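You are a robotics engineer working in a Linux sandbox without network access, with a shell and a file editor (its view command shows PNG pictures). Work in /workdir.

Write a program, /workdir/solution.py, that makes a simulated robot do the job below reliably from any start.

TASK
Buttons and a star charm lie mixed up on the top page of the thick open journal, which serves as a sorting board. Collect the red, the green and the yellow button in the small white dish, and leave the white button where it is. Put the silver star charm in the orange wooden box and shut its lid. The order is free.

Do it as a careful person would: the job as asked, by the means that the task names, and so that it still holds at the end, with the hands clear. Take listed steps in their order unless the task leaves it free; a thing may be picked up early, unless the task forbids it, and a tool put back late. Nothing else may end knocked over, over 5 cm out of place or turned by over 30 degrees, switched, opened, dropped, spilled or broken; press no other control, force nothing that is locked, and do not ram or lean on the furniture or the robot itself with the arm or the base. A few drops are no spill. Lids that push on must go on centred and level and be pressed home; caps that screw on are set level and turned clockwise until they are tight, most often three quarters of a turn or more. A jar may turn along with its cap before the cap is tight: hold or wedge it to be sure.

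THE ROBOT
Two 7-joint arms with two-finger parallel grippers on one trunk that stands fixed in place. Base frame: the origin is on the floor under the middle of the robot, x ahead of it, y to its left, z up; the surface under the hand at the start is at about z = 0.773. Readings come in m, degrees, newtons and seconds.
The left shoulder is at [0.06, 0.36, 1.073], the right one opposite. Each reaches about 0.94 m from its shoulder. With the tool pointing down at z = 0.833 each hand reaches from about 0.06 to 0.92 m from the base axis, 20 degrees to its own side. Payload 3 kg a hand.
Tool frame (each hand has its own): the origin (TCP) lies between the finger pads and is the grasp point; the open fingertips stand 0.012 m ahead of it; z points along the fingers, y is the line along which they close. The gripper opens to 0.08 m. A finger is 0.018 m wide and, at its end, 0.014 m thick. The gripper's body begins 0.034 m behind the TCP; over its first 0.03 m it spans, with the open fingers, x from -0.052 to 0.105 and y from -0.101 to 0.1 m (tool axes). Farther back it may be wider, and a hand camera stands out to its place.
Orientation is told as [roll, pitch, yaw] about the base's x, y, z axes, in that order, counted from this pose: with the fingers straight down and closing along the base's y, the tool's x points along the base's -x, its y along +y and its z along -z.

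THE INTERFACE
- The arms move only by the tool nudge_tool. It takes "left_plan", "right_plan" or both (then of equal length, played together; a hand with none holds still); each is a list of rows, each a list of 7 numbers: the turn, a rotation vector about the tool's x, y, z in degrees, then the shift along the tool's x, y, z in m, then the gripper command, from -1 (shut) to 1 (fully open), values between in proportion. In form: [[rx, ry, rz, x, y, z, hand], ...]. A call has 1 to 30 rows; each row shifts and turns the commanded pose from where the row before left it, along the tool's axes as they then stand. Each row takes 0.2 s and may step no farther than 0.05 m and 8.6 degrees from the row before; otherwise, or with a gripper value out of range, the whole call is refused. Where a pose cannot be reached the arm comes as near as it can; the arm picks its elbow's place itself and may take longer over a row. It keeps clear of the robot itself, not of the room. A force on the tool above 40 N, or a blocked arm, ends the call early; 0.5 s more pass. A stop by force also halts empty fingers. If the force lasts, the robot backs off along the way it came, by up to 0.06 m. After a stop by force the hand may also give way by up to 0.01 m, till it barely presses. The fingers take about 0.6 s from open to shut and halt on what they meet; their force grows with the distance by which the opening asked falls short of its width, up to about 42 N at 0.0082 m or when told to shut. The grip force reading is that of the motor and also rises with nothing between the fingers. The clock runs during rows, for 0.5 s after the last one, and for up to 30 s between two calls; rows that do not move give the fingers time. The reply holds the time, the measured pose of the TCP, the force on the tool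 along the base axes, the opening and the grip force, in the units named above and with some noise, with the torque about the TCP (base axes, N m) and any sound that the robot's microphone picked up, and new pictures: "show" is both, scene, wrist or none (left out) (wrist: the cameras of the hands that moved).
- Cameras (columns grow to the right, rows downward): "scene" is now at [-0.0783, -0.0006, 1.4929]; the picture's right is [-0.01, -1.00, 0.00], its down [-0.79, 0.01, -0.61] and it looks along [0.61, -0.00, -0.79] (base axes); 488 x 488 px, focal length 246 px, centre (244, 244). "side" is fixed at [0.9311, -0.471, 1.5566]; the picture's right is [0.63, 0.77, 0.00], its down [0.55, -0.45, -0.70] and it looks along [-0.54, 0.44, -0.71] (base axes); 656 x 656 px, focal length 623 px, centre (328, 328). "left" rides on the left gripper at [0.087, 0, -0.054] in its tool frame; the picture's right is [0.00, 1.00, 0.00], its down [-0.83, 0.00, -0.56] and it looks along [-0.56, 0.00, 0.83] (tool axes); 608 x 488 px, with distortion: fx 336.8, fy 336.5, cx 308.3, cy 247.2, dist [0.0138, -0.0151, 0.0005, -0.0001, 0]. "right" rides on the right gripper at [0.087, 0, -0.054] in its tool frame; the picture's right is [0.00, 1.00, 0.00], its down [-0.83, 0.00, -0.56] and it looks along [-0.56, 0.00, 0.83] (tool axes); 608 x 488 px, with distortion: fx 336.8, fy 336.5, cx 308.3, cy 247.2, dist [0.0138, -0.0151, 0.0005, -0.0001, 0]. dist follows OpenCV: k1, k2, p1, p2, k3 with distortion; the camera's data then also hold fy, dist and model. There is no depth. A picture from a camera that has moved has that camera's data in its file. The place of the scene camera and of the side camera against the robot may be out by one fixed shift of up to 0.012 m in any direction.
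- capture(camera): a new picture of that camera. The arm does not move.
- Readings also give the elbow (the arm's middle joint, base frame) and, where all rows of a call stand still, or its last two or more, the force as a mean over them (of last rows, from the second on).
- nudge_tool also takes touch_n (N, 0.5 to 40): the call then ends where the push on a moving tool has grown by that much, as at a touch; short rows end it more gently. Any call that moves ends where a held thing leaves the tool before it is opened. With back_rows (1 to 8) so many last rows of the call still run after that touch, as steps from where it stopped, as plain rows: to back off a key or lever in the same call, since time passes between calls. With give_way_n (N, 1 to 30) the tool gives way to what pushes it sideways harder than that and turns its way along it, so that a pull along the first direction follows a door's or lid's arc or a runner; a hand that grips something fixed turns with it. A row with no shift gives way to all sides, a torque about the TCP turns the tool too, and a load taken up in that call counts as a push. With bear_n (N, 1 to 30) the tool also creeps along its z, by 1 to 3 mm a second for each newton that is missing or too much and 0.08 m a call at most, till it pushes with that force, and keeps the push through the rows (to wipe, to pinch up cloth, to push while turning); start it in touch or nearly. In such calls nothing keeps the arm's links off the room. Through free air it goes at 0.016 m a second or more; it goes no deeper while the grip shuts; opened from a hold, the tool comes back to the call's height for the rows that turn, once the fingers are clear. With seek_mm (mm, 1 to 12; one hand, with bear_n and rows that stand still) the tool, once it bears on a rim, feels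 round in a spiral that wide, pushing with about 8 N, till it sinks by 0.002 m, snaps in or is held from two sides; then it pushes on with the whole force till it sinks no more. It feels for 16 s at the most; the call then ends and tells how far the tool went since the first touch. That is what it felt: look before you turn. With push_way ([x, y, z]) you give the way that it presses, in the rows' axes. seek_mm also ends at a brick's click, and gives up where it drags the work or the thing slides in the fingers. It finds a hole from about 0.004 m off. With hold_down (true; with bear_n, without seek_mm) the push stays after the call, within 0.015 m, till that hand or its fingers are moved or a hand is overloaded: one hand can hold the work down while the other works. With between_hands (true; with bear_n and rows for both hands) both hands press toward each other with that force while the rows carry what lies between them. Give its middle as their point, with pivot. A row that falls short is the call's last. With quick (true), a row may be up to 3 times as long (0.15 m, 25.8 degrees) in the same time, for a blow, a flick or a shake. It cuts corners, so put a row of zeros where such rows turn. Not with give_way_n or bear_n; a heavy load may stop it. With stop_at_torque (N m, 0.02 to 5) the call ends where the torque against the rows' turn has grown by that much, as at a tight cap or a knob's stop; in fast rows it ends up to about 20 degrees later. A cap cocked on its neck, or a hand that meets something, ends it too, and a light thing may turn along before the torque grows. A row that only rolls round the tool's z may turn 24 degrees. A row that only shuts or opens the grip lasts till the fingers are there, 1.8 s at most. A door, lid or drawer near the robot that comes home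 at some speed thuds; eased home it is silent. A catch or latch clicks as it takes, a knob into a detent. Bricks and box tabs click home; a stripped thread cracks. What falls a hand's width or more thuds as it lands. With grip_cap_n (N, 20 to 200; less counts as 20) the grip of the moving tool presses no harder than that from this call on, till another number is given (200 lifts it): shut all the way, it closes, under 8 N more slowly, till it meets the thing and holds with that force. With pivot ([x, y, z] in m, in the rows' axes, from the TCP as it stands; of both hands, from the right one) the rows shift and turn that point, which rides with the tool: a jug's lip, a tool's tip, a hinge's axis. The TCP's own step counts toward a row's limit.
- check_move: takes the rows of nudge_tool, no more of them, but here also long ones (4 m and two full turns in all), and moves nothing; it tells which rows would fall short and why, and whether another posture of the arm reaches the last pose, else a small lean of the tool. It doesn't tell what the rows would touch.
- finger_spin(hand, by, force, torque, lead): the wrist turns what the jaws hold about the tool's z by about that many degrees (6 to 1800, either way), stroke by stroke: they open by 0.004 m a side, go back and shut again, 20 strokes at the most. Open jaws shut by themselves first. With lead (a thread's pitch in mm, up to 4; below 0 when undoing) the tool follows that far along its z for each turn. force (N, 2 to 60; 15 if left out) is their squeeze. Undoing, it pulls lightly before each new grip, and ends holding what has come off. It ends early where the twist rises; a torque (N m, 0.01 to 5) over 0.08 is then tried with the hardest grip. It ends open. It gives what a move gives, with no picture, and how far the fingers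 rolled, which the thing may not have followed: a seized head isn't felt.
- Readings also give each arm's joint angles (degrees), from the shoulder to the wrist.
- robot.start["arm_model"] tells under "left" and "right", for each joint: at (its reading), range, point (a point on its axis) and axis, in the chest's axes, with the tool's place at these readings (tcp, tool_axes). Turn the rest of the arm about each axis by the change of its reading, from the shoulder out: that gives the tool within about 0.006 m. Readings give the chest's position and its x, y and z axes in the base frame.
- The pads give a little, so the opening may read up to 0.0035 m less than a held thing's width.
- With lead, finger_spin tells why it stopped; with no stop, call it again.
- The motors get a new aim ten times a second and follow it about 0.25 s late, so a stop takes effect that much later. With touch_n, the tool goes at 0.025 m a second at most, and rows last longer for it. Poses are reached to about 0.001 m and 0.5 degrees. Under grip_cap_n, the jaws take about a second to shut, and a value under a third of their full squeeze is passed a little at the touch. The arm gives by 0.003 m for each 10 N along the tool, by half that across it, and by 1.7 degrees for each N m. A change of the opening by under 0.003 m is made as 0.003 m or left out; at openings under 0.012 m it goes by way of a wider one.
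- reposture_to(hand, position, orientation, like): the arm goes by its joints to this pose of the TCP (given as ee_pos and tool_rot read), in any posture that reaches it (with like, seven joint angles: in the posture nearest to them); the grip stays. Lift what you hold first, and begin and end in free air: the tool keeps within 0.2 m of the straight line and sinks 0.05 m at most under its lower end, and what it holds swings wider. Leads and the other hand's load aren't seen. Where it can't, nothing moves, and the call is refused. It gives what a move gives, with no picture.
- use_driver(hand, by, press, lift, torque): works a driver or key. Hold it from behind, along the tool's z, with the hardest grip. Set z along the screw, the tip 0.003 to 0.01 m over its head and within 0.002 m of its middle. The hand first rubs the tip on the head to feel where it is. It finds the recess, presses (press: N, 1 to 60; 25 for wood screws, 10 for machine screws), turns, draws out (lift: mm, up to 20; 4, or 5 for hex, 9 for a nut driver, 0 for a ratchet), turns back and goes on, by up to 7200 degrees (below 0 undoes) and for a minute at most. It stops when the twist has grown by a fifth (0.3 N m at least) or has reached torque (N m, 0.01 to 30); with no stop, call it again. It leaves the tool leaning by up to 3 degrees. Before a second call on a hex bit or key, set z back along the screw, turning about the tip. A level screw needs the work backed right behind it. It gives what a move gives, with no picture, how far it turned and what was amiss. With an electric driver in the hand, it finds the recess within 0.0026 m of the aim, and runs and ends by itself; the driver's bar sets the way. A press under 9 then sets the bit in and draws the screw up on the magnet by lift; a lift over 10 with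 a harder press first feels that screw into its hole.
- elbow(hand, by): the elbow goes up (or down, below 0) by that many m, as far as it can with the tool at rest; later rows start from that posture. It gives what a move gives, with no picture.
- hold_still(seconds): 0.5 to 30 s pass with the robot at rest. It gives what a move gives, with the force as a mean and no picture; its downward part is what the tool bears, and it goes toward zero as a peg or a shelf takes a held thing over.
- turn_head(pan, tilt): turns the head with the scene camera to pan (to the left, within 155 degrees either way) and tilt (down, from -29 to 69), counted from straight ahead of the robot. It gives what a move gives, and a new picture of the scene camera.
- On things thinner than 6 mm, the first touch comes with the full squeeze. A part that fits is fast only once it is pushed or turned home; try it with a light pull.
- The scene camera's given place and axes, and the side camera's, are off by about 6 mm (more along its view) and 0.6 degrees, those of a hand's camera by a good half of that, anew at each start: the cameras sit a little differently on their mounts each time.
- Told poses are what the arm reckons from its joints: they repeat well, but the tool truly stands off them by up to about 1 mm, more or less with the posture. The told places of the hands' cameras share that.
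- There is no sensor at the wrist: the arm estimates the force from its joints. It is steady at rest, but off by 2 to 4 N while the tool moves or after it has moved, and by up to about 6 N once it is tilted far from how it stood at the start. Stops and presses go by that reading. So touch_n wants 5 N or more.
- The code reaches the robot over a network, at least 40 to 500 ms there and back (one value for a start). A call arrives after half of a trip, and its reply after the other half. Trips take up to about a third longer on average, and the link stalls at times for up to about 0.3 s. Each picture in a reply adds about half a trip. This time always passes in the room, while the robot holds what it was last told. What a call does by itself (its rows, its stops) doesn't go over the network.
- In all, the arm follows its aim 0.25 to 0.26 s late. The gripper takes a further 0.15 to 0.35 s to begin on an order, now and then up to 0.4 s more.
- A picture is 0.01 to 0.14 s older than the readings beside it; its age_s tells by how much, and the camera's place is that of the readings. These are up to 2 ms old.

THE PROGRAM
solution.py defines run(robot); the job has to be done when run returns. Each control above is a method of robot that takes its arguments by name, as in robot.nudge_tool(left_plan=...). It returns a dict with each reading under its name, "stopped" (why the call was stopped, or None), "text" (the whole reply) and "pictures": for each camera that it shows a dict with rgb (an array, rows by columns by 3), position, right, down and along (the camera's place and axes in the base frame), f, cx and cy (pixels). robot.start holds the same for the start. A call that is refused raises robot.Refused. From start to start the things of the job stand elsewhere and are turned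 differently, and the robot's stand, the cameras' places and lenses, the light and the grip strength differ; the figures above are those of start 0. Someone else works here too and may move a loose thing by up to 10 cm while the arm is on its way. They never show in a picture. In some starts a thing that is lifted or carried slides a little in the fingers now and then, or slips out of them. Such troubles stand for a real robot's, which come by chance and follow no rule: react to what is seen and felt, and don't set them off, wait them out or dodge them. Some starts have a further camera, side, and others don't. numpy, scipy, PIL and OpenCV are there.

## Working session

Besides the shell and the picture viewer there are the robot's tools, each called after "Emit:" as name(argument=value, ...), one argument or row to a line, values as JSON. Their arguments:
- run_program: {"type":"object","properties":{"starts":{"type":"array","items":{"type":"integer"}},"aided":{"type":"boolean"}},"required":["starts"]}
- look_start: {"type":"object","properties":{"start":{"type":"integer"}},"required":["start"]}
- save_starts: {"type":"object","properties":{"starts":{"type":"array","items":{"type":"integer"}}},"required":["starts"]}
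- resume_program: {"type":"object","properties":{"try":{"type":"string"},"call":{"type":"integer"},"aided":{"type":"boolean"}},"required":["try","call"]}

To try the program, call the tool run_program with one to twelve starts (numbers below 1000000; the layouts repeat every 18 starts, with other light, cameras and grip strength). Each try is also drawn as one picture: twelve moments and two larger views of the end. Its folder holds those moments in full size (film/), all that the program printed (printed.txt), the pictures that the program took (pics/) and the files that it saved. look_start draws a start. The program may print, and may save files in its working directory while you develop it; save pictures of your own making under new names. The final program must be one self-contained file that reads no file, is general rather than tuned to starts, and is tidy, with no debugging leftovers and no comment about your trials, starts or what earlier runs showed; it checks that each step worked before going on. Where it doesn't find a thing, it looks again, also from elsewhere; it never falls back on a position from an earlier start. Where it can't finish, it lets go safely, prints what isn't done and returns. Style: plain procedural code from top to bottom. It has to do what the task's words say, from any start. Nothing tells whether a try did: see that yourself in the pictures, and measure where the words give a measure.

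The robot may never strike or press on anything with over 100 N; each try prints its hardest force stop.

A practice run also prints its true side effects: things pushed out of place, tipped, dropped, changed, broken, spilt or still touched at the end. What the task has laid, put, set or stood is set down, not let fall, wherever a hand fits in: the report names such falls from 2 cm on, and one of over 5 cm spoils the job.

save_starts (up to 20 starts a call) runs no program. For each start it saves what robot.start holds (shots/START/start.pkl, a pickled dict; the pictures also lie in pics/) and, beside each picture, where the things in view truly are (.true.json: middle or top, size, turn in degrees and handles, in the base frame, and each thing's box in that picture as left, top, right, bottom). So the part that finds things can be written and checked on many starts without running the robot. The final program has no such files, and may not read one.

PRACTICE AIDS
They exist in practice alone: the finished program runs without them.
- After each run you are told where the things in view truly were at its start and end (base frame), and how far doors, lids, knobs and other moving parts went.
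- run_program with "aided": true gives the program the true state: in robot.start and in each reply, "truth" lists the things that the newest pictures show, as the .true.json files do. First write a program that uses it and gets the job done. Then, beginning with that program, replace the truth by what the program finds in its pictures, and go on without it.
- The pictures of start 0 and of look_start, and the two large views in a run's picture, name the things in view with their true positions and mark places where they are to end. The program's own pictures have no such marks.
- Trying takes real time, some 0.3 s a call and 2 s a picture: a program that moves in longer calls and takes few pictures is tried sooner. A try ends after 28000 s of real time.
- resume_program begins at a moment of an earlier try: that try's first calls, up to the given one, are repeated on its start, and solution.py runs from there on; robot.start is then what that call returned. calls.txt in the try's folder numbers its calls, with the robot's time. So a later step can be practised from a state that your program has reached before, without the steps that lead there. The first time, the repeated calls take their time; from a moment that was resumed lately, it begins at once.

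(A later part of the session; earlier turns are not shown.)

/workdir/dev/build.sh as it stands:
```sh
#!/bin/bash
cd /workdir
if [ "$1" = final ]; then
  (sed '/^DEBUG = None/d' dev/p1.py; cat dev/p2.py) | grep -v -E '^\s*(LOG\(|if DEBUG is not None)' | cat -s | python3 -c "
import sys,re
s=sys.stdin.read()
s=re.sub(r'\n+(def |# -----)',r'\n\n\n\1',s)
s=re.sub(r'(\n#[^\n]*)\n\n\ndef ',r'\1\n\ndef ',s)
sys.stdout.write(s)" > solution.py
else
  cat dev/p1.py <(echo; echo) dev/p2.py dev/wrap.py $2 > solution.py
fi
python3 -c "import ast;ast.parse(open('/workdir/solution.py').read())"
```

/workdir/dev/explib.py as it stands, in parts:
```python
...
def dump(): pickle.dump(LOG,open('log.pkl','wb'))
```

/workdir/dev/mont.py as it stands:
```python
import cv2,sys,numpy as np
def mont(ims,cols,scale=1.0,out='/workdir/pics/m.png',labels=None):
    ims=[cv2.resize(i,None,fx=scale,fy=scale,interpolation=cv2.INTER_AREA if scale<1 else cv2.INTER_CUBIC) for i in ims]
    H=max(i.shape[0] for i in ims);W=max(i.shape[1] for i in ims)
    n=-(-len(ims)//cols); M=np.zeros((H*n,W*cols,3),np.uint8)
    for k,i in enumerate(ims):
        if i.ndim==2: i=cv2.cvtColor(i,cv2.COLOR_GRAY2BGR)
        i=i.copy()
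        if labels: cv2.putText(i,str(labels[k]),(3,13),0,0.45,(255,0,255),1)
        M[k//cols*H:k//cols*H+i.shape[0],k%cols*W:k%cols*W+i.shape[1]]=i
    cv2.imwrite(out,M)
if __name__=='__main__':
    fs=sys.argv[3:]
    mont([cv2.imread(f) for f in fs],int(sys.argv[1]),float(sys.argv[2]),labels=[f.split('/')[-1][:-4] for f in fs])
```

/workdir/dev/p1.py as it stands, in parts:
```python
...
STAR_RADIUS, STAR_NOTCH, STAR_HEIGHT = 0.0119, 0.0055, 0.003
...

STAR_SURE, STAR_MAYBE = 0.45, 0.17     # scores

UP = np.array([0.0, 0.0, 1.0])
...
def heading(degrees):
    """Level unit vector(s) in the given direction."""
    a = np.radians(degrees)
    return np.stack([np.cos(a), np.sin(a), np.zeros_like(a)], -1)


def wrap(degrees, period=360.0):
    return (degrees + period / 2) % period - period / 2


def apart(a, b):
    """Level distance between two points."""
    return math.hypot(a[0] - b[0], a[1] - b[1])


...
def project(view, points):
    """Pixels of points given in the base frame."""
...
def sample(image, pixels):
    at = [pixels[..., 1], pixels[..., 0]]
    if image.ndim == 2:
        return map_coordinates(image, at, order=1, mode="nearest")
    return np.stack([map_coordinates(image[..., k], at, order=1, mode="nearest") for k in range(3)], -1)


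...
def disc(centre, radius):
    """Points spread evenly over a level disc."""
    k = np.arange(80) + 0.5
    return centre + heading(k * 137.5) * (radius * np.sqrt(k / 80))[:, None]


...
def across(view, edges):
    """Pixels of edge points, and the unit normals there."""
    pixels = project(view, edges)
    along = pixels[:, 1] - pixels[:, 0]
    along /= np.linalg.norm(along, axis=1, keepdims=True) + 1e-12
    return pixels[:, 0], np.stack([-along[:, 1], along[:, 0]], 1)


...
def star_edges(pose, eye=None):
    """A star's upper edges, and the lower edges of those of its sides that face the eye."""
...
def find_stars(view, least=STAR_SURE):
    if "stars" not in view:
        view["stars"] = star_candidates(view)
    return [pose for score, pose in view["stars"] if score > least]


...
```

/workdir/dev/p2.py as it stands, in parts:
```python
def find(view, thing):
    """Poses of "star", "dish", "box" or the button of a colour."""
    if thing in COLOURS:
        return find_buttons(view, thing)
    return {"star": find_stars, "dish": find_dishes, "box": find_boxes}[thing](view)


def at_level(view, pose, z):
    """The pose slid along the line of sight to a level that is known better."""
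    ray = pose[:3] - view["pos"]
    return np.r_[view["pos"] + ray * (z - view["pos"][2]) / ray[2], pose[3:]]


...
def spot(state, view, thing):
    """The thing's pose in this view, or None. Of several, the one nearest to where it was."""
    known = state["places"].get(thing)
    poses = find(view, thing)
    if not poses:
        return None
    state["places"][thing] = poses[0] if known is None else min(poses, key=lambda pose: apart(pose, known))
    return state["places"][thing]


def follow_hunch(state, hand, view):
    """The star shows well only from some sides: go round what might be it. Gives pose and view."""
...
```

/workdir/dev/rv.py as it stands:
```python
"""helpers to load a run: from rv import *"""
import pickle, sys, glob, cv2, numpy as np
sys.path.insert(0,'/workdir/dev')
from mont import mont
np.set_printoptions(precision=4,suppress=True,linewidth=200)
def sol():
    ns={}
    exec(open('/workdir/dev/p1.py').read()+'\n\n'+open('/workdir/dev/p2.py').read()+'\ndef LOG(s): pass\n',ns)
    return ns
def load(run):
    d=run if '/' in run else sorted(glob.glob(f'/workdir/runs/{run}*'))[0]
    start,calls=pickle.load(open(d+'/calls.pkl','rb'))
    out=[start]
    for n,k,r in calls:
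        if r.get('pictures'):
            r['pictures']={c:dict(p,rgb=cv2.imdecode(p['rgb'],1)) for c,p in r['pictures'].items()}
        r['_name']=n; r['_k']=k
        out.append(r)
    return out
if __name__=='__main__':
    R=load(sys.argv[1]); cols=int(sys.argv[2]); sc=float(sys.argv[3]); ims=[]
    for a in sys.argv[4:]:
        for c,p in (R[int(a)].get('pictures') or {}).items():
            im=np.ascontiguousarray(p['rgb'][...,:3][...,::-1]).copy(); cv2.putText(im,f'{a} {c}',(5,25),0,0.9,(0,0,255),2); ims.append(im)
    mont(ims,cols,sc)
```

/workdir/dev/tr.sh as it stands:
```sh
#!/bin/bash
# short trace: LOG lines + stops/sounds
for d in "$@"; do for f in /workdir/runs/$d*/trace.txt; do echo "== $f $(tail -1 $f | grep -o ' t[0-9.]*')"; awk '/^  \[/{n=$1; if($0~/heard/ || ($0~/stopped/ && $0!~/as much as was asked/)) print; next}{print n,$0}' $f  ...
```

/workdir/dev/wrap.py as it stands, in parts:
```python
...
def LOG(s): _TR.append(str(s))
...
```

Emit:
run_program(
  starts=[1,2,3,4],
)

```text
start 1: the program ran to its end; ended at 184 s after 70 calls; force stops 0; side effects: none; picture: runs/006_start1/film.png
truly, at the start (base frame, m): star charm middle [0.62, -0.012, 0.824], turned -90.0 degrees; wooden trinket box middle [0.294, 0.159, 0.774], turned 138.0 degrees; trinket box lid middle [0.26, 0.122, 0.821], turned to 110.0 degrees (shut 0.0, open 110.0); button middle [0.617, -0.074, 0.824], turned -90.0 degrees; trinket dish middle [0.349, -0.025, 0.773], turned -139.0 degrees; button middle [0.674, -0.058, 0.824], turned -90.0 degrees; button middle [0.732, -0.042, 0.824], turned -90.0 degrees; seahorse chipboard shape middle [0.56, -0.151, 0.775], turned -90.0 degrees; lighthouse chipboard shape middle [0.562, -0.18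, 0.775], turned -90.0 degrees; sailing boat chipboard shape middle [0.548, -0.217, 0.775], turned -90.0 degrees; eraser middle [0.52, 0.35, 0.766], turned -70.0 degrees; kelp chipboard shape middle [0.55, -0.261, 0.775], turned -90.0 degrees; jellyfish chipboard shape middle [0.655, -0.158, 0.775], turned -90.0 degrees; first journal insert middle [0.664, -0.023, 0.817], turned to -0.0 degrees (shut 0.0, open 180.0); journal cover middle [0.636, 0.09, 0.81], turned to 190.0 degrees (shut 0.0, open 190.0); chipboard backing board middle [0.667, -0.202, 0.773], turned -90.0 degrees
truly, at the end (base frame, m): star charm middle [0.297, 0.163, 0.765], turned -114.0 degrees; wooden trinket box middle [0.291, 0.154, 0.774], turned 138.0 degrees; trinket box lid middle [0.291, 0.154, 0.791], turned to -0.0 degrees (shut 0.0, open 110.0); button middle [0.34, -0.016, 0.766], turned -90.0 degrees; trinket dish middle [0.349, -0.024, 0.773], turned -139.0 degrees; button middle [0.351, -0.037, 0.766], turned -82.0 degrees; button middle [0.357, -0.015, 0.768], turned -111.0 degrees; glue cap middle [0.662, -0.46, 0.935], turned 162.0 degrees; blank hang tag middle [0.535, 0.48, 0.761], turned -88.0 degrees; kelp sticker middle [0.543, -0.404, 0.774], its own corners [[0.529, -0.375, 0.774], [0.529, -0.432, 0.774], [0.557, -0.432, 0.774], [0.557, -0.375, 0.774]], 100% lying open; eraser middle [0.52, 0.35, 0.766], turned -70.0 degrees; fair winds sticker middle [0.576, -0.404, 0.774], its own corners [[0.564, -0.375, 0.774], [0.563, -0.432, 0.774], [0.588, -0.432, 0.774], [0.588, -0.375, 0.774]], 100% lying open; glue bottle middle [0.662, -0.46, 0.858], turned 162.0 degrees; bone folder middle [0.55, -0.621, 0.776], turned -78.0 degrees; starfish sticker middle [0.571, -0.342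, 0.774], its own corners [[0.551, -0.316, 0.774], [0.551, -0.368, 0.774], [0.601, -0.368, 0.774], [0.601, -0.316, 0.774]], 100% lying open; herring sticker middle [0.62, -0.405, 0.774], its own corners [[0.596, -0.377, 0.774], [0.596, -0.433, 0.774], [0.644, -0.433, 0.774], [0.644, -0.377, 0.774]], 100% lying open
truly, parts that move: trinket box lid turns from 0 (shut) to 110 (open) degrees: 110 at the start, -0 to 110 on the way, -0 at the end; first journal insert turns from 0 (shut) to 180 (open) degrees: -0 at the start, -0 to -0 on the way, 0 at the end; journal cover turns from 0 (shut) to 190 (open) degrees: 190 at the start, 190 to 190 on the way, 190 at the end; second journal insert turns from 0 (shut) to 175 (open) degrees: -0 at the start, -0 to -0 on the way, -0 at the end; third journal insert turns from 0 (shut) to 160 (open) degrees: -0 at the start, -0 to -0 on the way, -0 at the end
Done.

start 2: the program ran to its end; ended at 191 s after 84 calls; force stops 0; side effects: none; picture: runs/006_start2/film.png
truly, at the start (base frame, m): star charm middle [0.67, -0.012, 0.824], turned -90.0 degrees; wooden trinket box middle [0.498, 0.031, 0.774], turned 101.0 degrees; trinket box lid middle [0.449, 0.021, 0.821], turned to 110.0 degrees (shut 0.0, open 110.0); button middle [0.667, -0.074, 0.824], turned -90.0 degrees; trinket dish middle [0.445, -0.223, 0.773], turned 74.0 degrees; button middle [0.724, -0.058, 0.824], turned -90.0 degrees; button middle [0.782, -0.042, 0.824], turned -90.0 degrees; journal cover middle [0.686, 0.09, 0.81], turned to 190.0 degrees (shut 0.0, open 190.0); star charm middle [0.499, 0.061, 0.765], turned 150.0 degrees; star charm middle [0.511, 0.005, 0.765], turned 110.0 degrees; eraser middle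 [0.57, 0.35, 0.766], turned -70.0 degrees; kelp chipboard shape middle [0.6, -0.261, 0.775], turned -90.0 degrees; sailing boat chipboard shape middle [0.598, -0.217, 0.775], turned -90.0 degrees; button middle [0.747, 0.01, 0.824], turned -90.0 degrees; first journal insert middle [0.714, -0.023, 0.817], turned to -0.0 degrees (shut 0.0, open 180.0); starfish sticker middle [0.621, -0.342, 0.774], its own corners [[0.601, -0.316, 0.774], [0.601, -0.368, 0.774], [0.651, -0.368, 0.774], [0.651, -0.316, 0.774]], 100% lying open
truly, at the end (base frame, m): star charm middle [0.498, 0.029, 0.765], turned 173.0 degrees; wooden trinket box middle [0.493, 0.03, 0.774], turned 102.0 degrees; trinket box lid middle [0.493, 0.03, 0.791], turned to -0.0 degrees (shut 0.0, open 110.0); button middle [0.438, -0.236, 0.766], turned -94.0 degrees; trinket dish middle [0.445, -0.223, 0.773], turned 74.0 degrees; button middle [0.438, -0.212, 0.766], turned -35.0 degrees; button middle [0.462, -0.223, 0.766], turned -87.0 degrees; glue cap middle [0.712, -0.46, 0.935], turned 162.0 degrees; blank hang tag middle [0.585, 0.48, 0.761], turned -88.0 degrees; kelp sticker middle [0.593, -0.404, 0.774], its own corners [[0.579, -0.375, 0.774], [0.579, -0.432, 0.774], [0.607, -0.432, 0.774], [0.607, -0.375, 0.774]], 100% lying open; eraser middle [0.57, 0.35, 0.766], turned -70.0 degrees; fair winds sticker middle [0.626, -0.404, 0.774], its own corners [[0.614, -0.375, 0.774], [0.613, -0.432, 0.774], [0.638, -0.432, 0.774], [0.638, -0.375, 0.774]], 100% lying open; bone folder middle [0.6, -0.621, 0.776], turned -78.0 degrees; starfish sticker middle [0.621, -0.342, 0.774], its own corners [[0.601, -0.316, 0.774], [0.601, -0.368, 0.774], [0.651, -0.368, 0.774], [0.651, -0.316, 0.774]],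 100% lying open; glue bottle middle [0.712, -0.46, 0.858], turned 162.0 degrees; blank hang tag middle [0.665, 0.48, 0.761], turned -94.0 degrees
truly, parts that move: trinket box lid turns from 0 (shut) to 110 (open) degrees: 110 at the start, -0 to 110 on the way, -0 at the end; journal cover turns from 0 (shut) to 190 (open) degrees: 190 at the start, 190 to 190 on the way, 190 at the end; first journal insert turns from 0 (shut) to 180 (open) degrees: -0 at the start, -0 to -0 on the way, 0 at the end; second journal insert turns from 0 (shut) to 175 (open) degrees: -0 at the start, -0 to -0 on the way, -0 at the end; third journal insert turns from 0 (shut) to 160 (open) degrees: -0 at the start, -0 to -0 on the way, -0 at the end
Done.

start 3: the program ran to its end; ended at 158 s after 70 calls; force stops 0; side effects: none; picture: runs/006_start3/film.png
truly, at the start (base frame, m): star charm middle [0.67, -0.012, 0.824], turned -90.0 degrees; wooden trinket box middle [0.416, 0.17, 0.774], turned 30.0 degrees; trinket box lid middle [0.391, 0.213, 0.821], turned to 110.0 degrees (shut 0.0, open 110.0); button middle [0.667, -0.074, 0.824], turned -90.0 degrees; trinket dish middle [0.454, -0.349, 0.773], turned -138.0 degrees; button middle [0.724, -0.058, 0.824], turned -90.0 degrees; button middle [0.782, -0.042, 0.824], turned -90.0 degrees; eraser middle [0.57, 0.35, 0.766], turned -70.0 degrees; star charm middle [0.445, 0.179, 0.765], turned 79.0 degrees; sailing boat chipboard shape middle [0.598, -0.217, 0.775], turned -90.0 degrees; glue cap middle [0.712, -0.46, 0.935], turned 162.0 degrees; kelp chipboard shape middle [0.6, -0.26, 0.775], turned -90.0 degrees; lighthouse chipboard shape middle [0.612, -0.18, 0.775], turned -90.0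 degrees; star charm middle [0.396, 0.149, 0.765], turned 39.0 degrees; seahorse chipboard shape middle [0.61, -0.151, 0.775], turned -90.0 degrees; journal cover middle [0.686, 0.09, 0.81], turned to 190.0 degrees (shut 0.0, open 190.0)
truly, at the end (base frame, m): star charm middle [0.417, 0.166, 0.765], turned 103.0 degrees; wooden trinket box middle [0.413, 0.175, 0.774], turned 30.0 degrees; trinket box lid middle [0.413, 0.175, 0.791], turned to -0.0 degrees (shut 0.0, open 110.0); button middle [0.443, -0.342, 0.766], turned -87.0 degrees; trinket dish middle [0.453, -0.349, 0.773], turned -138.0 degrees; button middle [0.464, -0.357, 0.766], turned -30.0 degrees; button middle [0.46, -0.336, 0.768], turned -171.0 degrees; glue cap middle [0.712, -0.46, 0.935], turned 162.0 degrees; blank hang tag middle [0.585, 0.48, 0.761], turned -88.0 degrees; kelp sticker middle [0.593, -0.404, 0.774], its own corners [[0.579, -0.375, 0.774], [0.579, -0.432, 0.774], [0.607, -0.432, 0.774], [0.607, -0.375, 0.774]], 100% lying open; eraser middle [0.57, 0.35, 0.766], turned -70.0 degrees; fair winds sticker middle [0.626, -0.404, 0.774], its own corners [[0.614, -0.375, 0.774], [0.614, -0.432, 0.774], [0.638, -0.432, 0.774], [0.638, -0.375, 0.774]], 100% lying open; bone folder middle [0.6, -0.62, 0.776], turned -78.0 degrees; starfish sticker middle [0.621, -0.342, 0.774], its own corners [[0.601, -0.316, 0.774], [0.601, -0.368, 0.774], [0.651, -0.368, 0.774], [0.651, -0.316, 0.774]], 100% lying open; glue bottle middle [0.712, -0.46, 0.858], turned 162.0 degrees; star charm middle [0.443, 0.184, 0.765], turned 79.0 degrees
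truly, parts that move: trinket box lid turns from 0 (shut) to 110 (open) degrees: 110 at the start, -0 to 110 on the way, -0 at the end; journal cover turns from 0 (shut) to 190 (open) degrees: 190 at the start, 190 to 190 on the way, 190 at the end; first journal insert turns from 0 (shut) to 180 (open) degrees: -0 at the start, -0 to -0 on the way, 0 at the end; second journal insert turns from 0 (shut) to 175 (open) degrees: -0 at the start, -0 to -0 on the way, -0 at the end; third journal insert turns from 0 (shut) to 160 (open) degrees: -0 at the start, -0 to -0 on the way, -0 at the end
Done.

start 4: the program ran to its end; ended at 193 s after 77 calls; force stops 0; side effects: none; picture: runs/006_start4/film.png
truly, at the start (base frame, m): star charm middle [0.72, -0.012, 0.824], turned -90.0 degrees; wooden trinket box middle [0.471, 0.144, 0.774], turned -167.0 degrees; trinket box lid middle [0.483, 0.095, 0.821], turned to 110.0 degrees (shut 0.0, open 110.0); button middle [0.717, -0.074, 0.824], turned -90.0 degrees; trinket dish middle [0.467, -0.061, 0.773], turned -174.0 degrees; button middle [0.774, -0.058, 0.824], turned -90.0 degrees; button middle [0.832, -0.042, 0.824], turned -90.0 degrees; eraser middle [0.62, 0.35, 0.766], turned -70.0 degrees; sailing boat chipboard shape middle [0.648, -0.217, 0.775], turned -90.0 degrees; seahorse chipboard shape middle [0.66, -0.151, 0.775], turned -90.0 degrees; lighthouse chipboard shape middle [0.662, -0.18, 0.775], turned -90.0 degrees; kelp chipboard shape middle [0.65, -0.261, 0.775], turned -90.0 degrees; star charm middle [0.496, 0.158, 0.765], turned -158.0 degrees; blank hang tag middle [0.635, 0.48, 0.761], turned -88.0 degrees; star charm middle [0.44, 0.144, 0.765], turned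 -118.0 degrees; starfish sticker middle [0.671, -0.342, 0.774], its own corners [[0.651, -0.316, 0.774], [0.651, -0.368, 0.774], [0.701, -0.368, 0.774], [0.701, -0.317, 0.774]], 100% lying open
truly, at the end (base frame, m): star charm middle [0.47, 0.149, 0.765], turned -94.0 degrees; wooden trinket box middle [0.472, 0.139, 0.774], turned -166.0 degrees; trinket box lid middle [0.472, 0.139, 0.791], turned to -0.0 degrees (shut 0.0, open 110.0); button middle [0.456, -0.071, 0.766], turned -96.0 degrees; trinket dish middle [0.465, -0.061, 0.773], turned -173.0 degrees; button middle [0.458, -0.05, 0.766], turned -54.0 degrees; button middle [0.474, -0.063, 0.768], turned -91.0 degrees; blank hang tag middle [0.635, 0.48, 0.761], turned -88.0 degrees; kelp sticker middle [0.643, -0.404, 0.774], its own corners [[0.629, -0.375, 0.774], [0.629, -0.432, 0.774], [0.657, -0.432, 0.774], [0.657, -0.375, 0.774]], 100% lying open; eraser middle [0.62, 0.35, 0.766], turned -70.0 degrees; glue cap middle [0.762, -0.46, 0.935], turned 162.0 degrees; bone folder middle [0.65, -0.621, 0.776], turned -78.0 degrees; fair winds sticker middle [0.676, -0.404, 0.774], its own corners [[0.664, -0.375, 0.774], [0.663, -0.432, 0.774], [0.688, -0.432, 0.774], [0.688, -0.375, 0.774]], 100% lying open
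truly, parts that move: trinket box lid turns from 0 (shut) to 110 (open) degrees: 110 at the start, -0 to 110 on the way, -0 at the end; first journal insert turns from 0 (shut) to 180 (open) degrees: -0 at the start, -0 to -0 on the way, 0 at the end; second journal insert turns from 0 (shut) to 175 (open) degrees: -0 at the start, -0 to -0 on the way, -0 at the end; third journal insert turns from 0 (shut) to 160 (open) degrees: -0 at the start, -0 to -0 on the way, -0 at the end; journal cover turns from 0 (shut) to 190 (open) degrees: 190 at the start, 190 to 190 on the way, 190 at the end
Done.
```

```bash
cd /workdir && dev/tr.sh 006 | grep -v -E 'inside|grip|put .* True'
```

```text
== /workdir/runs/006_start1/trace.txt  t183.5
[5] search star [ 0.6187 -0.0167 0.8133 54.1223]
[9] touch star rise 3.3 seen False off -2.5 0.0 yaw -108 pitch 0 pose [ 0.6201 -0.0112 0.8223 53.8414]
[12] touch star rise 0.0 seen False off -1.1 -0.1 yaw -108 pitch 0 pose [ 0.6201 -0.0112 0.8223 53.8414]
[17] box [ 0.2926 0.1581 0.7607 227.4133 110. ] yaw -133 rise -0.6 orange 0.95
[21] lid box [ 0.2938 0.1603 0.7599 227.4069 110. ] was [ 0.2935 0.1585 0.7584 227.6271 110. ]
 [25] nudge left n17 t76.7 [0.2842, 0.1658, 0.8036] [-0.4, -0.1, 137.8] w0.0796 ['heard: thud'] 
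[29] lid touched True rise 1.2
[30] search red [ 0.6172 -0.0733 0.8229]
[34] touch red rise 0.7 seen True off -0.3 0.5 yaw -222 pitch 0 pose [ 0.617 -0.0735 0.8224]
[39] dish [ 0.3496 -0.0247 0.7594] rise -0.3 pale 1.00
[43] search green [ 0.675 -0.057 0.822]
[47] touch green rise 1.0 seen True off -1.1 -0.6 yaw -90 pitch 0 pose [ 0.6748 -0.0577 0.8226]
[52] dish [ 0.3494 -0.0242 0.7593] rise -0.1 pale 1.00
[57] search yellow [ 0.7311 -0.0425 0.8243]
[61] touch yellow rise 1.2 seen True off -1.2 -0.2 yaw 72 pitch 0 pose [ 0.7313 -0.0419 0.8234]
[66] dish [ 0.3478 -0.025 0.7595] rise 0.4 pale 1.00
== /workdir/runs/006_start2/trace.txt  t191.1
[6] search star [ 0.6704 -0.0181 0.8153 53.846 ]
[8] pick star failed
[11] search star [ 0.6749 -0.0161 0.8079 53.5931]
[15] touch star rise -1.1 seen True off 1.2 -0.8 yaw -72 pitch 0 pose [ 0.6699 -0.0138 0.8222 53.7048]
[21] box [ 0.4943 0.0295 0.7599 190.9862 110. ] yaw 191 rise 0.0 orange 0.95
[25] lid box [ 0.4971 0.0317 0.759 191.3959 110. ] was [ 0.4953 0.0294 0.76 191.1506 110. ]
 [29] nudge right n17 t87.4 [0.4921, 0.0415, 0.8053] [-0.2, 0.1, 101.4] w0.0801 ['heard: thud'] 
[33] lid touched True rise -0.7
[34] search red [ 0.6655 -0.0751 0.8236]
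[38] touch red rise 0.8 seen True off -0.1 0.5 yaw 65 pitch 0 pose [ 0.6663 -0.0737 0.8223]
[43] dish [ 0.4443 -0.2232 0.7591] rise -0.8 pale 0.96
[47] search green [ 0.7245 -0.0586 0.8223]
[51] touch green rise 1.0 seen True off -0.2 0.2 yaw 73 pitch 0 pose [ 0.724 -0.058 0.822]
[56] dish [ 0.4446 -0.2238 0.7592] rise -0.2 pale 1.00
[60] search yellow [ 0.7811 -0.0435 0.8239]
[64] touch yellow rise 0.4 seen True off 0.6 -0.2 yaw 144 pitch 0 pose [ 0.7804 -0.0425 0.8222]
 [67] nudge right n12 t155.5 [0.511, -0.1867, 0.8584] [-0.2, 0.1, 144.1] w0.0 PIC stopped in row 9 (right hand): the held thing left the tool; the com
[67] put yellow False at [ 0.511 -0.1867 0.8584]
[68] search yellow [ 0.5549 -0.1655 0.7827]
[72] touch yellow rise 1.2 seen True off -1.0 0.4 yaw 180 pitch 0 pose [ 0.5528 -0.163 0.7731]
[77] dish [ 0.4439 -0.224 0.7599] rise -0.8 pale 0.97
[81] search green None
[82] search green [ 0.4397 -0.2128 0.7616]
== /workdir/runs/006_start3/trace.txt  t158.1
[4] search star [ 0.6702 -0.01 0.8213 54.2784]
[6] pick star failed
[9] search star [ 0.673 -0.0136 0.8122 54.044 ]
[13] touch star rise -0.1 seen True off 0.4 0.4 yaw -72 pitch 0 pose [ 0.67 -0.0121 0.8224 53.6804]
[18] box [ 0.4135 0.1718 0.7611 120.4382 110. ] yaw 120 rise -0.8 orange 0.94
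[22] lid box [ 0.4135 0.1679 0.7588 120.0103 110. ] was [ 0.4137 0.1712 0.7601 119.7757 110. ]
 [26] nudge right n17 t73.4 [0.4239, 0.1781, 0.8048] [0.1, -0.2, -150.2] w0.0796 ['heard: thud'] 
[30] lid touched True rise -0.5
[31] search red [ 0.6666 -0.0736 0.8267]
[35] touch red rise 0.6 seen True off -0.6 0.7 yaw 138 pitch 0 pose [ 0.6649 -0.074 0.8228]
[40] dish [ 0.4527 -0.3489 0.759 ] rise 0.6 pale 1.00
[44] search green [ 0.7231 -0.0576 0.8234]
[48] touch green rise 0.5 seen True off -0.2 0.7 yaw 82 pitch 0 pose [ 0.723 -0.0571 0.8228]
[53] dish [ 0.4528 -0.3487 0.7594] rise -0.4 pale 1.00
[57] search yellow [ 0.7818 -0.0424 0.8259]
[61] touch yellow rise 0.5 seen True off 0.6 0.1 yaw 142 pitch 0 pose [ 0.7801 -0.0418 0.8227]
[66] dish [ 0.4523 -0.3494 0.7594] rise 0.2 pale 1.00
== /workdir/runs/006_start4/trace.txt  t192.8
[5] search star [ 0.721 -0.0181 0.8129 54.2852]
[7] pick star failed
[10] search star [ 0.7233 -0.007 0.8126 54.5097]
[11] pick star failed
[15] search star [ 0.7259 -0.0139 0.8128 53.9152]
[19] touch star rise 0.3 seen True off -0.3 0.2 yaw -72 pitch 0 pose [ 0.7204 -0.0099 0.8229 54.2557]
[24] box [ 0.472 0.1439 0.759 283.3543 110. ] yaw -77 rise 0.9 orange 0.93
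[28] lid box [ 0.4719 0.1457 0.7583 283.4096 110. ] was [ 0.4715 0.1445 0.7582 283.3788 110. ]
 [32] nudge left n17 t95.7 [0.4597, 0.1404, 0.8031] [0.1, 0.0, -166.7] w0.0798 ['heard: thud'] 
[36] lid touched True rise 1.6
[38] search red [ 0.7155 -0.0735 0.8262]
[42] touch red rise 0.3 seen True off -0.0 -0.0 yaw 60 pitch 0 pose [ 0.7162 -0.0733 0.8226]
[47] dish [ 0.4662 -0.0599 0.7592] rise 0.3 pale 1.00
[51] search green [ 0.7726 -0.058 0.8264]
[55] touch green rise 0.5 seen True off -0.6 -0.0 yaw 81 pitch 0 pose [ 0.7734 -0.0575 0.8225]
[60] dish [ 0.4655 -0.0601 0.7593] rise -0.3 pale 1.00
[64] search yellow [ 0.8297 -0.0415 0.8268]
[68] touch yellow rise -0.2 seen True off 0.3 -0.4 yaw 178 pitch 14 pose [ 0.8306 -0.0429 0.8225]
[73] dish [ 0.4635 -0.0612 0.7593] rise -0.5 pale 1.00
```

```bash
cd /workdir && cat > dev/sd.py <<'EOF'
"""star dataset: views before the star is lifted, with the true star pose"""
from rv import *
import json,re,os
from multiprocessing import Pool
S=sol()
def true_star(n):
    for f in glob.glob(f'/workdir/shots/{n%18}/pics/*.true.json'):
        for t in (lambda j: j if isinstance(j,list) else j.get('things',j))(json.load(open(f))):
            if t['name']=='star charm' and t['middle'][2]>.8: return np.r_[t['middle'][:2],.8222,54]
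def views(d):
    R=load(d); n=int(d.split('start')[-1]); out=[]
    arms={h:S['describe_arm'](R[0],h) for h in ('left','right')}
    lifted=False
    for i,r in enumerate(R):
        if i and any(0.01<r[h+'_gripper_width']<0.025 for h in arms): lifted=True
        for h in (r.get('pictures') or {}):
            if h in arms:
                out.append((os.path.basename(d),i,h,lifted,true_star(n),arms[h]['error'],arms[h]['gains'],{k:r[k] for k in (h+'_ee_pos',h+'_tool_rot',h+'_gripper_width')},r['pictures'][h]))
    return out
def mk(S,e): return S['hand_view'](dict(e[7],pictures={e[2]:e[8]}),e[2],e[5],e[6])
if __name__=='__main__':
    ds=[d for p in sys.argv[1:] for d in sorted(glob.glob(f'/workdir/runs/{p}*'))]
    with Pool(4) as P: D=sum(P.map(views,ds),[])
    pickle.dump(D,open('/workdir/dev/stars.pkl','wb')); print(len(D),sum(not e[3] for e in D))
EOF
python3 -c "
import json,glob
j=json.load(open(glob.glob('shots/1/pics/*.true.json')[0])); print(type(j), (j if isinstance(j,list) else list(j.items()))[:1])"; nproc; cd dev; python3 sd.py 004 006
cat > t3.py <<'EOF'
from sd import *
D=pickle.load(open('stars.pkl','rb')); ims=[];L=[]
for e in D:
    if e[3]: continue
    v=mk(S,e); p=e[4]; px=S['project'](v,p[:3]); dist=np.linalg.norm(p[:3]-v['pos'])
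    if dist>.3 or not S['is_free'](v,S['project'](v,S['star_edges'](p)[:,0])).mean()>.9: continue
    r=int(0.02*337/dist*1.1)
    pose,_,_=S['fit_star'](v,p); sc=S['star_score'](v,pose)
    im=cv2.copyMakeBorder(np.ascontiguousarray(e[8]['rgb'][...,::-1]),200,200,200,200,0); x,y=(px+200).astype(int)
    ims.append(cv2.resize(im[y-r:y+r,x-r:x+r],(130,130),interpolation=cv2.INTER_CUBIC)); L.append(f"{e[0][9:]}.{e[1]} {sc:.2f} {e[7][e[2]+'_tool_rot'][2]:.0f}")
mont(ims,10,1,labels=L)
EOF
python3 t3.py
```

```text
<class 'dict'> [('time_s', 0.0)]
2multiprocessing.pool.RemoteTraceback: 
"""
Traceback (most recent call last):
  File "/workdir/dev/sd.py", line 18, in views
    out.append((os.path.basename(d),i,h,lifted,true_star(n),arms[h]['error'],arms[h]['gains'],{k:r[k] for k in (h+'_ee_pos',h+'_tool_rot',h+'_gripper_width')},r['pictures'][h]))
                                               ~~~~~~~~~^^^
  File "/workdir/dev/sd.py", line 9, in true_star
    if t['name']=='star charm' and t['middle'][2]>.8: return np.r_[t['middle'][:2],.8222,54]
                                   ~^^^^^^^^^^
KeyError: 'middle'
"""

The above exception was the direct cause of the following exception:

Traceback (most recent call last):
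  File "/workdir/dev/sd.py", line 23, in <module>
    with Pool(4) as P: D=sum(P.map(views,ds),[])
                             ~~~~~^^^^^^^^^^
KeyError: 'middle'
Traceback (most recent call last):
  File "/workdir/dev/t3.py", line 2, in <module>
    D=pickle.load(open('stars.pkl','rb')); ims=[];L=[]
                  ~~~~^^^^^^^^^^^^^^^^^^
FileNotFoundError: [Errno 2] No such file or directory: 'stars.pkl'
```

View /workdir/pics/m.png

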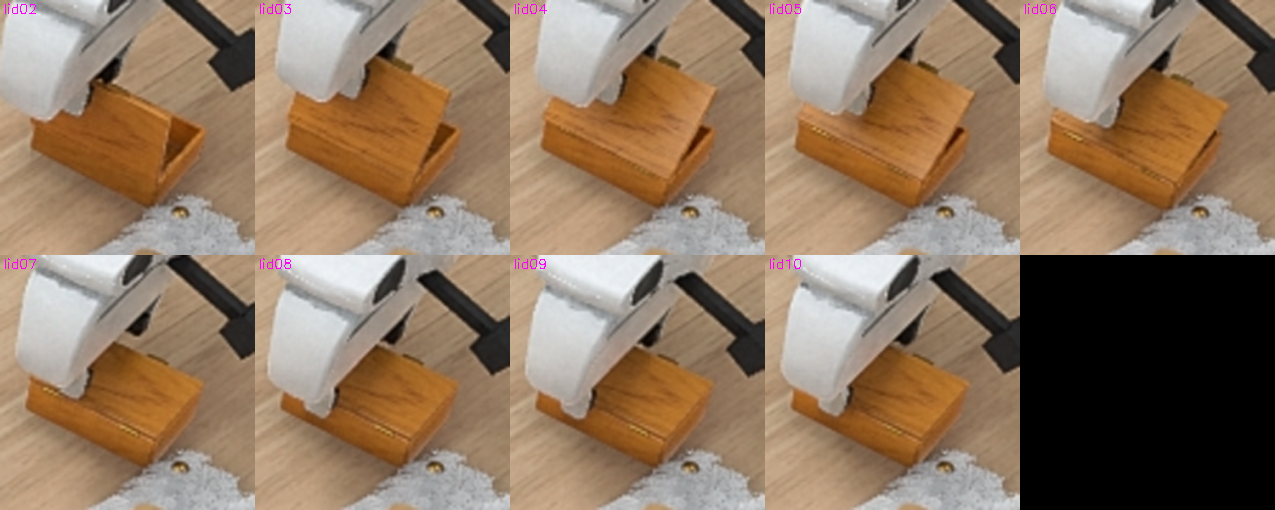

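```bash
cd /workdir && python3 -c "
import json,glob
j=json.load(open(glob.glob('shots/1/pics/*.true.json')[0])); print([t for t in j['things'] if 'star c' in t['name']][:1])"
```

```text
[{'name': 'star charm', 'centre': [0.62, -0.012, 0.824], 'size': [0.022, 0.023, 0.003], 'yaw': -90.0, 'tilt': 0, 'foot_top_z': [0.822, 0.825], 'box': [250, 482, 268, 499]}]
```

```bash
cd /workdir/dev && sed -i "s/t\['middle'\]/t['centre']/g; s/Pool(4)/Pool(2)/" sd.py && python3 sd.py 004 006 && python3 t3.py
```

```text
191 58
```

View /workdir/pics/m.png

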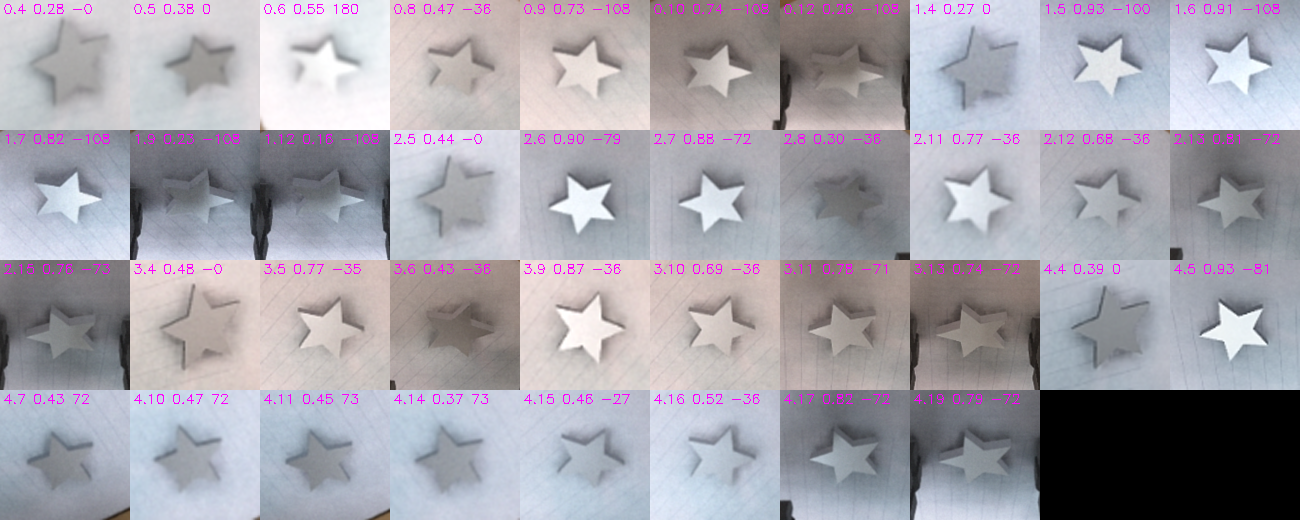

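```bash
cd /workdir/dev && cat > t4.py <<'EOF'
from sd import *
D=pickle.load(open('stars.pkl','rb'))
def job(k):
    e=D[k]; v=mk(S,e)
    return [(k,float(s),p) for s,p in S['star_candidates'](v)]
if __name__=='__main__':
    with Pool(2) as P: C=sum(P.map(job,range(len(D))),[])
    pickle.dump(C,open('cands.pkl','wb')); print(len(C))
EOF
time OMP_NUM_THREADS=1 python3 t4.py
cat > t5.py <<'EOF'
from sd import *
D=pickle.load(open('stars.pkl','rb')); C=pickle.load(open('cands.pkl','rb'))
globals().update({k:S[k] for k in 'across sample star_edges project disc heading UP STAR_HEIGHT is_free circle_edges at_level apart'.split()})
def sides2(view,pose,floor,mode):
    pixels,normals=across(view,star_edges(pose))
    mm=view['lens'][0,0]/np.linalg.norm(pose[:3]-view['pos'])/1000
    g=max(1.0,0.5*mm)
    smooth=cv2.GaussianBlur(view['log'].mean(2),(0,0),0.8*g)
    over,along=((sample(smooth,pixels+g*w)-sample(smooth,pixels-g*w)).reshape(10,-1) for w in (normals,normals[:,::-1]*[1,-1]))
    if mode==0: o=over.mean(1)**2; a=(along**2).mean(1)+over.var(1)
    else: o=(over**2).mean(1); a=(along**2).mean(1)
    return np.sort((o-a)/(o+a+floor**2))
def flat(view,pose):
    top=pose[:3]+UP*STAR_HEIGHT
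    pts=np.r_[disc(top,0.0045),top+0.007*heading(pose[3]+72.0*np.arange(5)).repeat(8,0)]
    val=np.log(sample(view['hsv'][...,2],project(view,pts))+.1); A=np.c_[pts[:,:2]-top[:2],np.ones(len(pts))]
    return np.std(val),np.std(val-A@np.linalg.lstsq(A,val,rcond=None)[0])
rows=[];last=None
for k,s,p in C:
    e=D[k]
    if s==0: continue
    if k!=last: v=mk(S,e); last=k
    off=apart(at_level(v,p,.8222),e[4])
    pos=(not e[3]) and off<.004
    if e[3] and s>.4 and p[2]<.80: continue
    if e[3] and apart(p,e[7][e[2]+'_ee_pos'])<.02 and e[7][e[2]+'_gripper_width']<.025: continue
    u,uf=flat(v,p); f=[s]
    for floor,mode in ((.012,0),(.02,0),(.012,1)):
        sd=sides2(v,p,floor,mode); f+=[(sd.mean()+sd[:4].mean())/2-3*uf, sd.mean()-4*uf]
    rows.append((pos,off,k,*f,u,uf,np.linalg.norm(p[:3]-v['pos']),p[2],p[3]))
A=np.array(rows); P=A[A[:,0]>0]; N=A[A[:,0]==0]
print(len(P),len(N))
for j in range(3,10): print(j,'pos',np.percentile(P[:,j],[0,5,10,25,50]).round(2),'neg top',np.sort(N[:,j])[::-1][[0,1,2,4,9,29]].round(2))
P=P[np.argsort(P[:,3])]
print(np.c_[P[:,2],P[:,3],P[:,5],P[:,1]*1e3,P[:,-3],(P[:,-2]-.8222)*1e3,(P[:,-1]-54+36)%72-36].round(2)[:22])
print('missing',[(D[k][0],D[k][1]) for k in range(len(D)) if not D[k][3] and k not in P[:,2] and D[k][1]>2])
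EOF
python3 t5.py
```

```text
1316
42 828
3 pos [0.23 0.29 0.3  0.44 0.55] neg top [0.51 0.36 0.32 0.31 0.3  0.22]
4 pos [-0.39 -0.26 -0.19 -0.07  0.34] neg top [ 0.45  0.16  0.15  0.   -0.07 -0.19]
5 pos [-0.04  0.08  0.15  0.2   0.45] neg top [0.52 0.3  0.3  0.19 0.14 0.04]
6 pos [-0.37 -0.24 -0.17 -0.06  0.34] neg top [ 0.44  0.15  0.15  0.02 -0.07 -0.18]
7 pos [-0.03  0.09  0.15  0.2   0.45] neg top [0.51 0.29 0.29 0.19 0.14 0.05]
8 pos [0.19 0.26 0.33 0.41 0.71] neg top [0.53 0.42 0.39 0.38 0.33 0.27]
9 pos [0.39 0.43 0.48 0.55 0.79] neg top [0.59 0.54 0.5  0.48 0.45 0.42]
[[ 10.     0.23   0.12   2.73   0.1    2.23   0.84]
 [  5.     0.25   0.15   2.48   0.26  -7.66   4.28]
 [117.     0.29   0.16   1.08   0.44   4.63  -0.14]
 [ 78.     0.3    0.02   0.83   0.12   1.4   -0.9 ]
 [  1.     0.3    0.16   1.31   0.39  10.23  -0.03]
 [  4.     0.31   0.08   1.87   0.22   3.9   -0.51]
 [161.     0.36   0.23   2.31   0.24 -10.06  -0.06]
 [ 40.     0.36  -0.04   1.5    0.22  -1.6    0.33]
 [122.     0.42   0.26   0.48   0.11   2.14  -0.04]
 [158.     0.43   0.23   1.73   0.15   3.62   0.26]
 [156.     0.44   0.19   1.81   0.22  -0.74   1.37]
 [ 75.     0.44   0.19   0.24   0.23  -1.72  -0.36]
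 [160.     0.44   0.18   2.3    0.14   6.17   0.54]
 [ 71.     0.45   0.39   1.95   0.48   2.42  -0.24]
 [120.     0.48   0.16   1.51   0.22  -1.05   0.32]
 [159.     0.48   0.33   2.56   0.24  -9.6    0.55]
 [162.     0.49   0.37   1.07   0.17  -9.39  -0.04]
 [ 72.     0.49   0.37   1.74   0.35   4.78   1.41]
 [  7.     0.51   0.4    0.88   0.17  -9.2   -0.27]
 [116.     0.53   0.45   0.53   0.42  12.74  -0.27]
 [163.     0.54   0.45   1.07   0.16  -9.43  -0.03]
 [  6.     0.55   0.38   2.18   0.31 -29.8    1.03]]
missing [('006_start1', 9), ('006_start1', 12)]
real	2m55.157s
user	5m34.210s
sys	0m6.918s
```

```bash
cd /workdir/dev && cat > t6.py <<'EOF'
from sd import *
D=pickle.load(open('stars.pkl','rb')); C=pickle.load(open('cands.pkl','rb'))
ims=[];L=[]
for k,s,p in sorted(C,key=lambda c:-c[1]):
    e=D[k]; v=mk(S,e) if s>.28 else None
    if v is None: break
    if not e[3] and S['apart'](S['at_level'](v,p,.8222),e[4])<.004: continue
    px=S['project'](v,p[:3]); r=int(0.03*337/np.linalg.norm(p[:3]-v['pos']))
    im=cv2.copyMakeBorder(np.ascontiguousarray(e[8]['rgb'][...,::-1]),200,200,200,200,0); x,y=(px+200).astype(int)
    ims.append(cv2.resize(im[y-r:y+r,x-r:x+r],(130,130),interpolation=cv2.INTER_CUBIC)); L.append(f"{e[0][9:]}.{e[1]} {s:.2f} {p[2]:.3f}")
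R=load('006_start2')
for i in (77,80,81,82,83):
    if R[i].get('pictures'):
        im=list(R[i]['pictures'].values())[0]['rgb'][...,::-1]; ims.append(cv2.resize(np.ascontiguousarray(im[:400,104:504]),(130,130),interpolation=cv2.INTER_AREA)); L.append(i)
mont(ims,8,1.2,labels=L)
EOF
python3 t6.py; sed -n '/\[7[6-9]\]/,$p' ../runs/006_start2/trace.txt | cut -c1-170
```

```text
  [76] nudge right n3 t170.6 [0.4573, -0.2246, 0.8093] [0.1, -0.1, -179.7] w0.0207   
  [77] nudge right n12 t173.6 [0.4575, -0.2235, 0.7806] [0.1, -0.1, -179.7] w0.0207 PIC  
dish [ 0.4439 -0.224   0.7599] rise -0.8 pale 0.97
  [78] nudge right n1 t175.3 [0.4575, -0.2235, 0.7806] [0.1, -0.1, -179.7] w0.0286   
  [79] nudge right n3 t176.5 [0.4573, -0.223, 0.8107] [0.1, -0.1, -179.7] w0.0286   
put yellow True at [ 0.4573 -0.223   0.8107]
  [80] nudge right n4 t177.9 [0.444, -0.2243, 0.8774] [-0.1, 0.2, -179.6] w0.0356 PIC  
inside {'red': array([ 0.4368, -0.2372,  0.7678]), 'yellow': array([ 0.4614, -0.2241,  0.7678])}
  [81] nudge right n5 t179.8 [0.437, -0.2121, 0.9804] [0.0, -0.2, -179.5] w0.0356 PIC  
search green None
  [82] nudge right n27 t185.9 [0.3376, -0.2121, 0.9797] [-0.1, -0.1, 0.1] w0.0356 PIC  
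search green [ 0.4397 -0.2128  0.7616]
  [83] nudge right n6 t187.9 [0.4434, -0.2237, 0.8766] [-0.1, -0.1, 0.2] w0.0356 PIC  
inside {'red': array([ 0.4377, -0.236 ,  0.7675]), 'green': array([ 0.4373, -0.2121,  0.7675]), 'yellow': array([ 0.4618, -0.2239,  0.7675])}
  [84] nudge right n11 t191.1 [0.3595, -0.4804, 1.0728] [0.3, 0.0, 0.2] w0.0356   
```

View /workdir/pics/m.png

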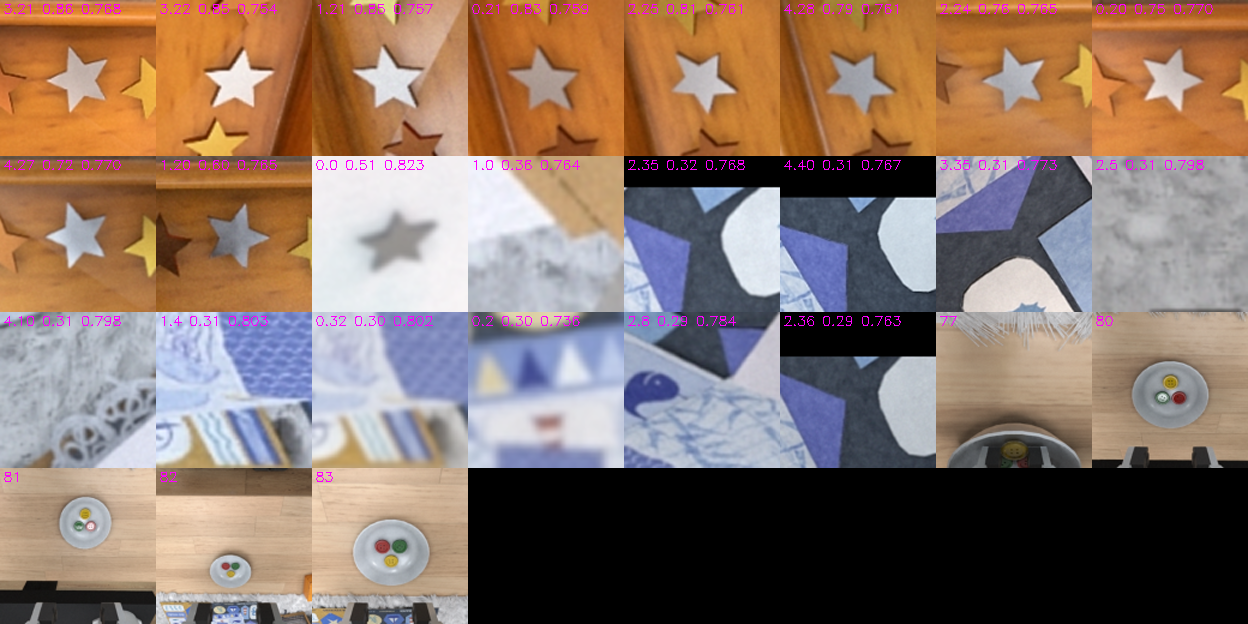

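```bash
cd /workdir && python3 - <<'EOF'
p=open('dev/p1.py').read()
p=p.replace("STAR_SURE, STAR_MAYBE = 0.45, 0.17","STAR_SURE, STAR_MAYBE = 0.43, 0.17")
open('dev/p1.py','w').write(p)
p=open('dev/p2.py').read()
p=p.replace('''    poses = find(view, thing)
    if not poses:
''','''    poses = find(view, thing)
    if thing == "star" and not poses and known is not None and len(known) == 4:
        # A faint outline will do where it has the place and the turn that the star was seen to have.
        poses = [pose for pose in find_stars(view, STAR_MAYBE)
                 if apart(pose, known) < 0.015 and abs(wrap(pose[3] - known[3], 72)) < 5]
    LOG(f"spot {thing} {poses[:2]} {[round(float(s), 2) for s, _ in view.get('stars', [])[:3]]}")
    if not poses:
''')
open('dev/p2.py','w').write(p)
EOF
dev/build.sh dev
```

```text
(no output)
```

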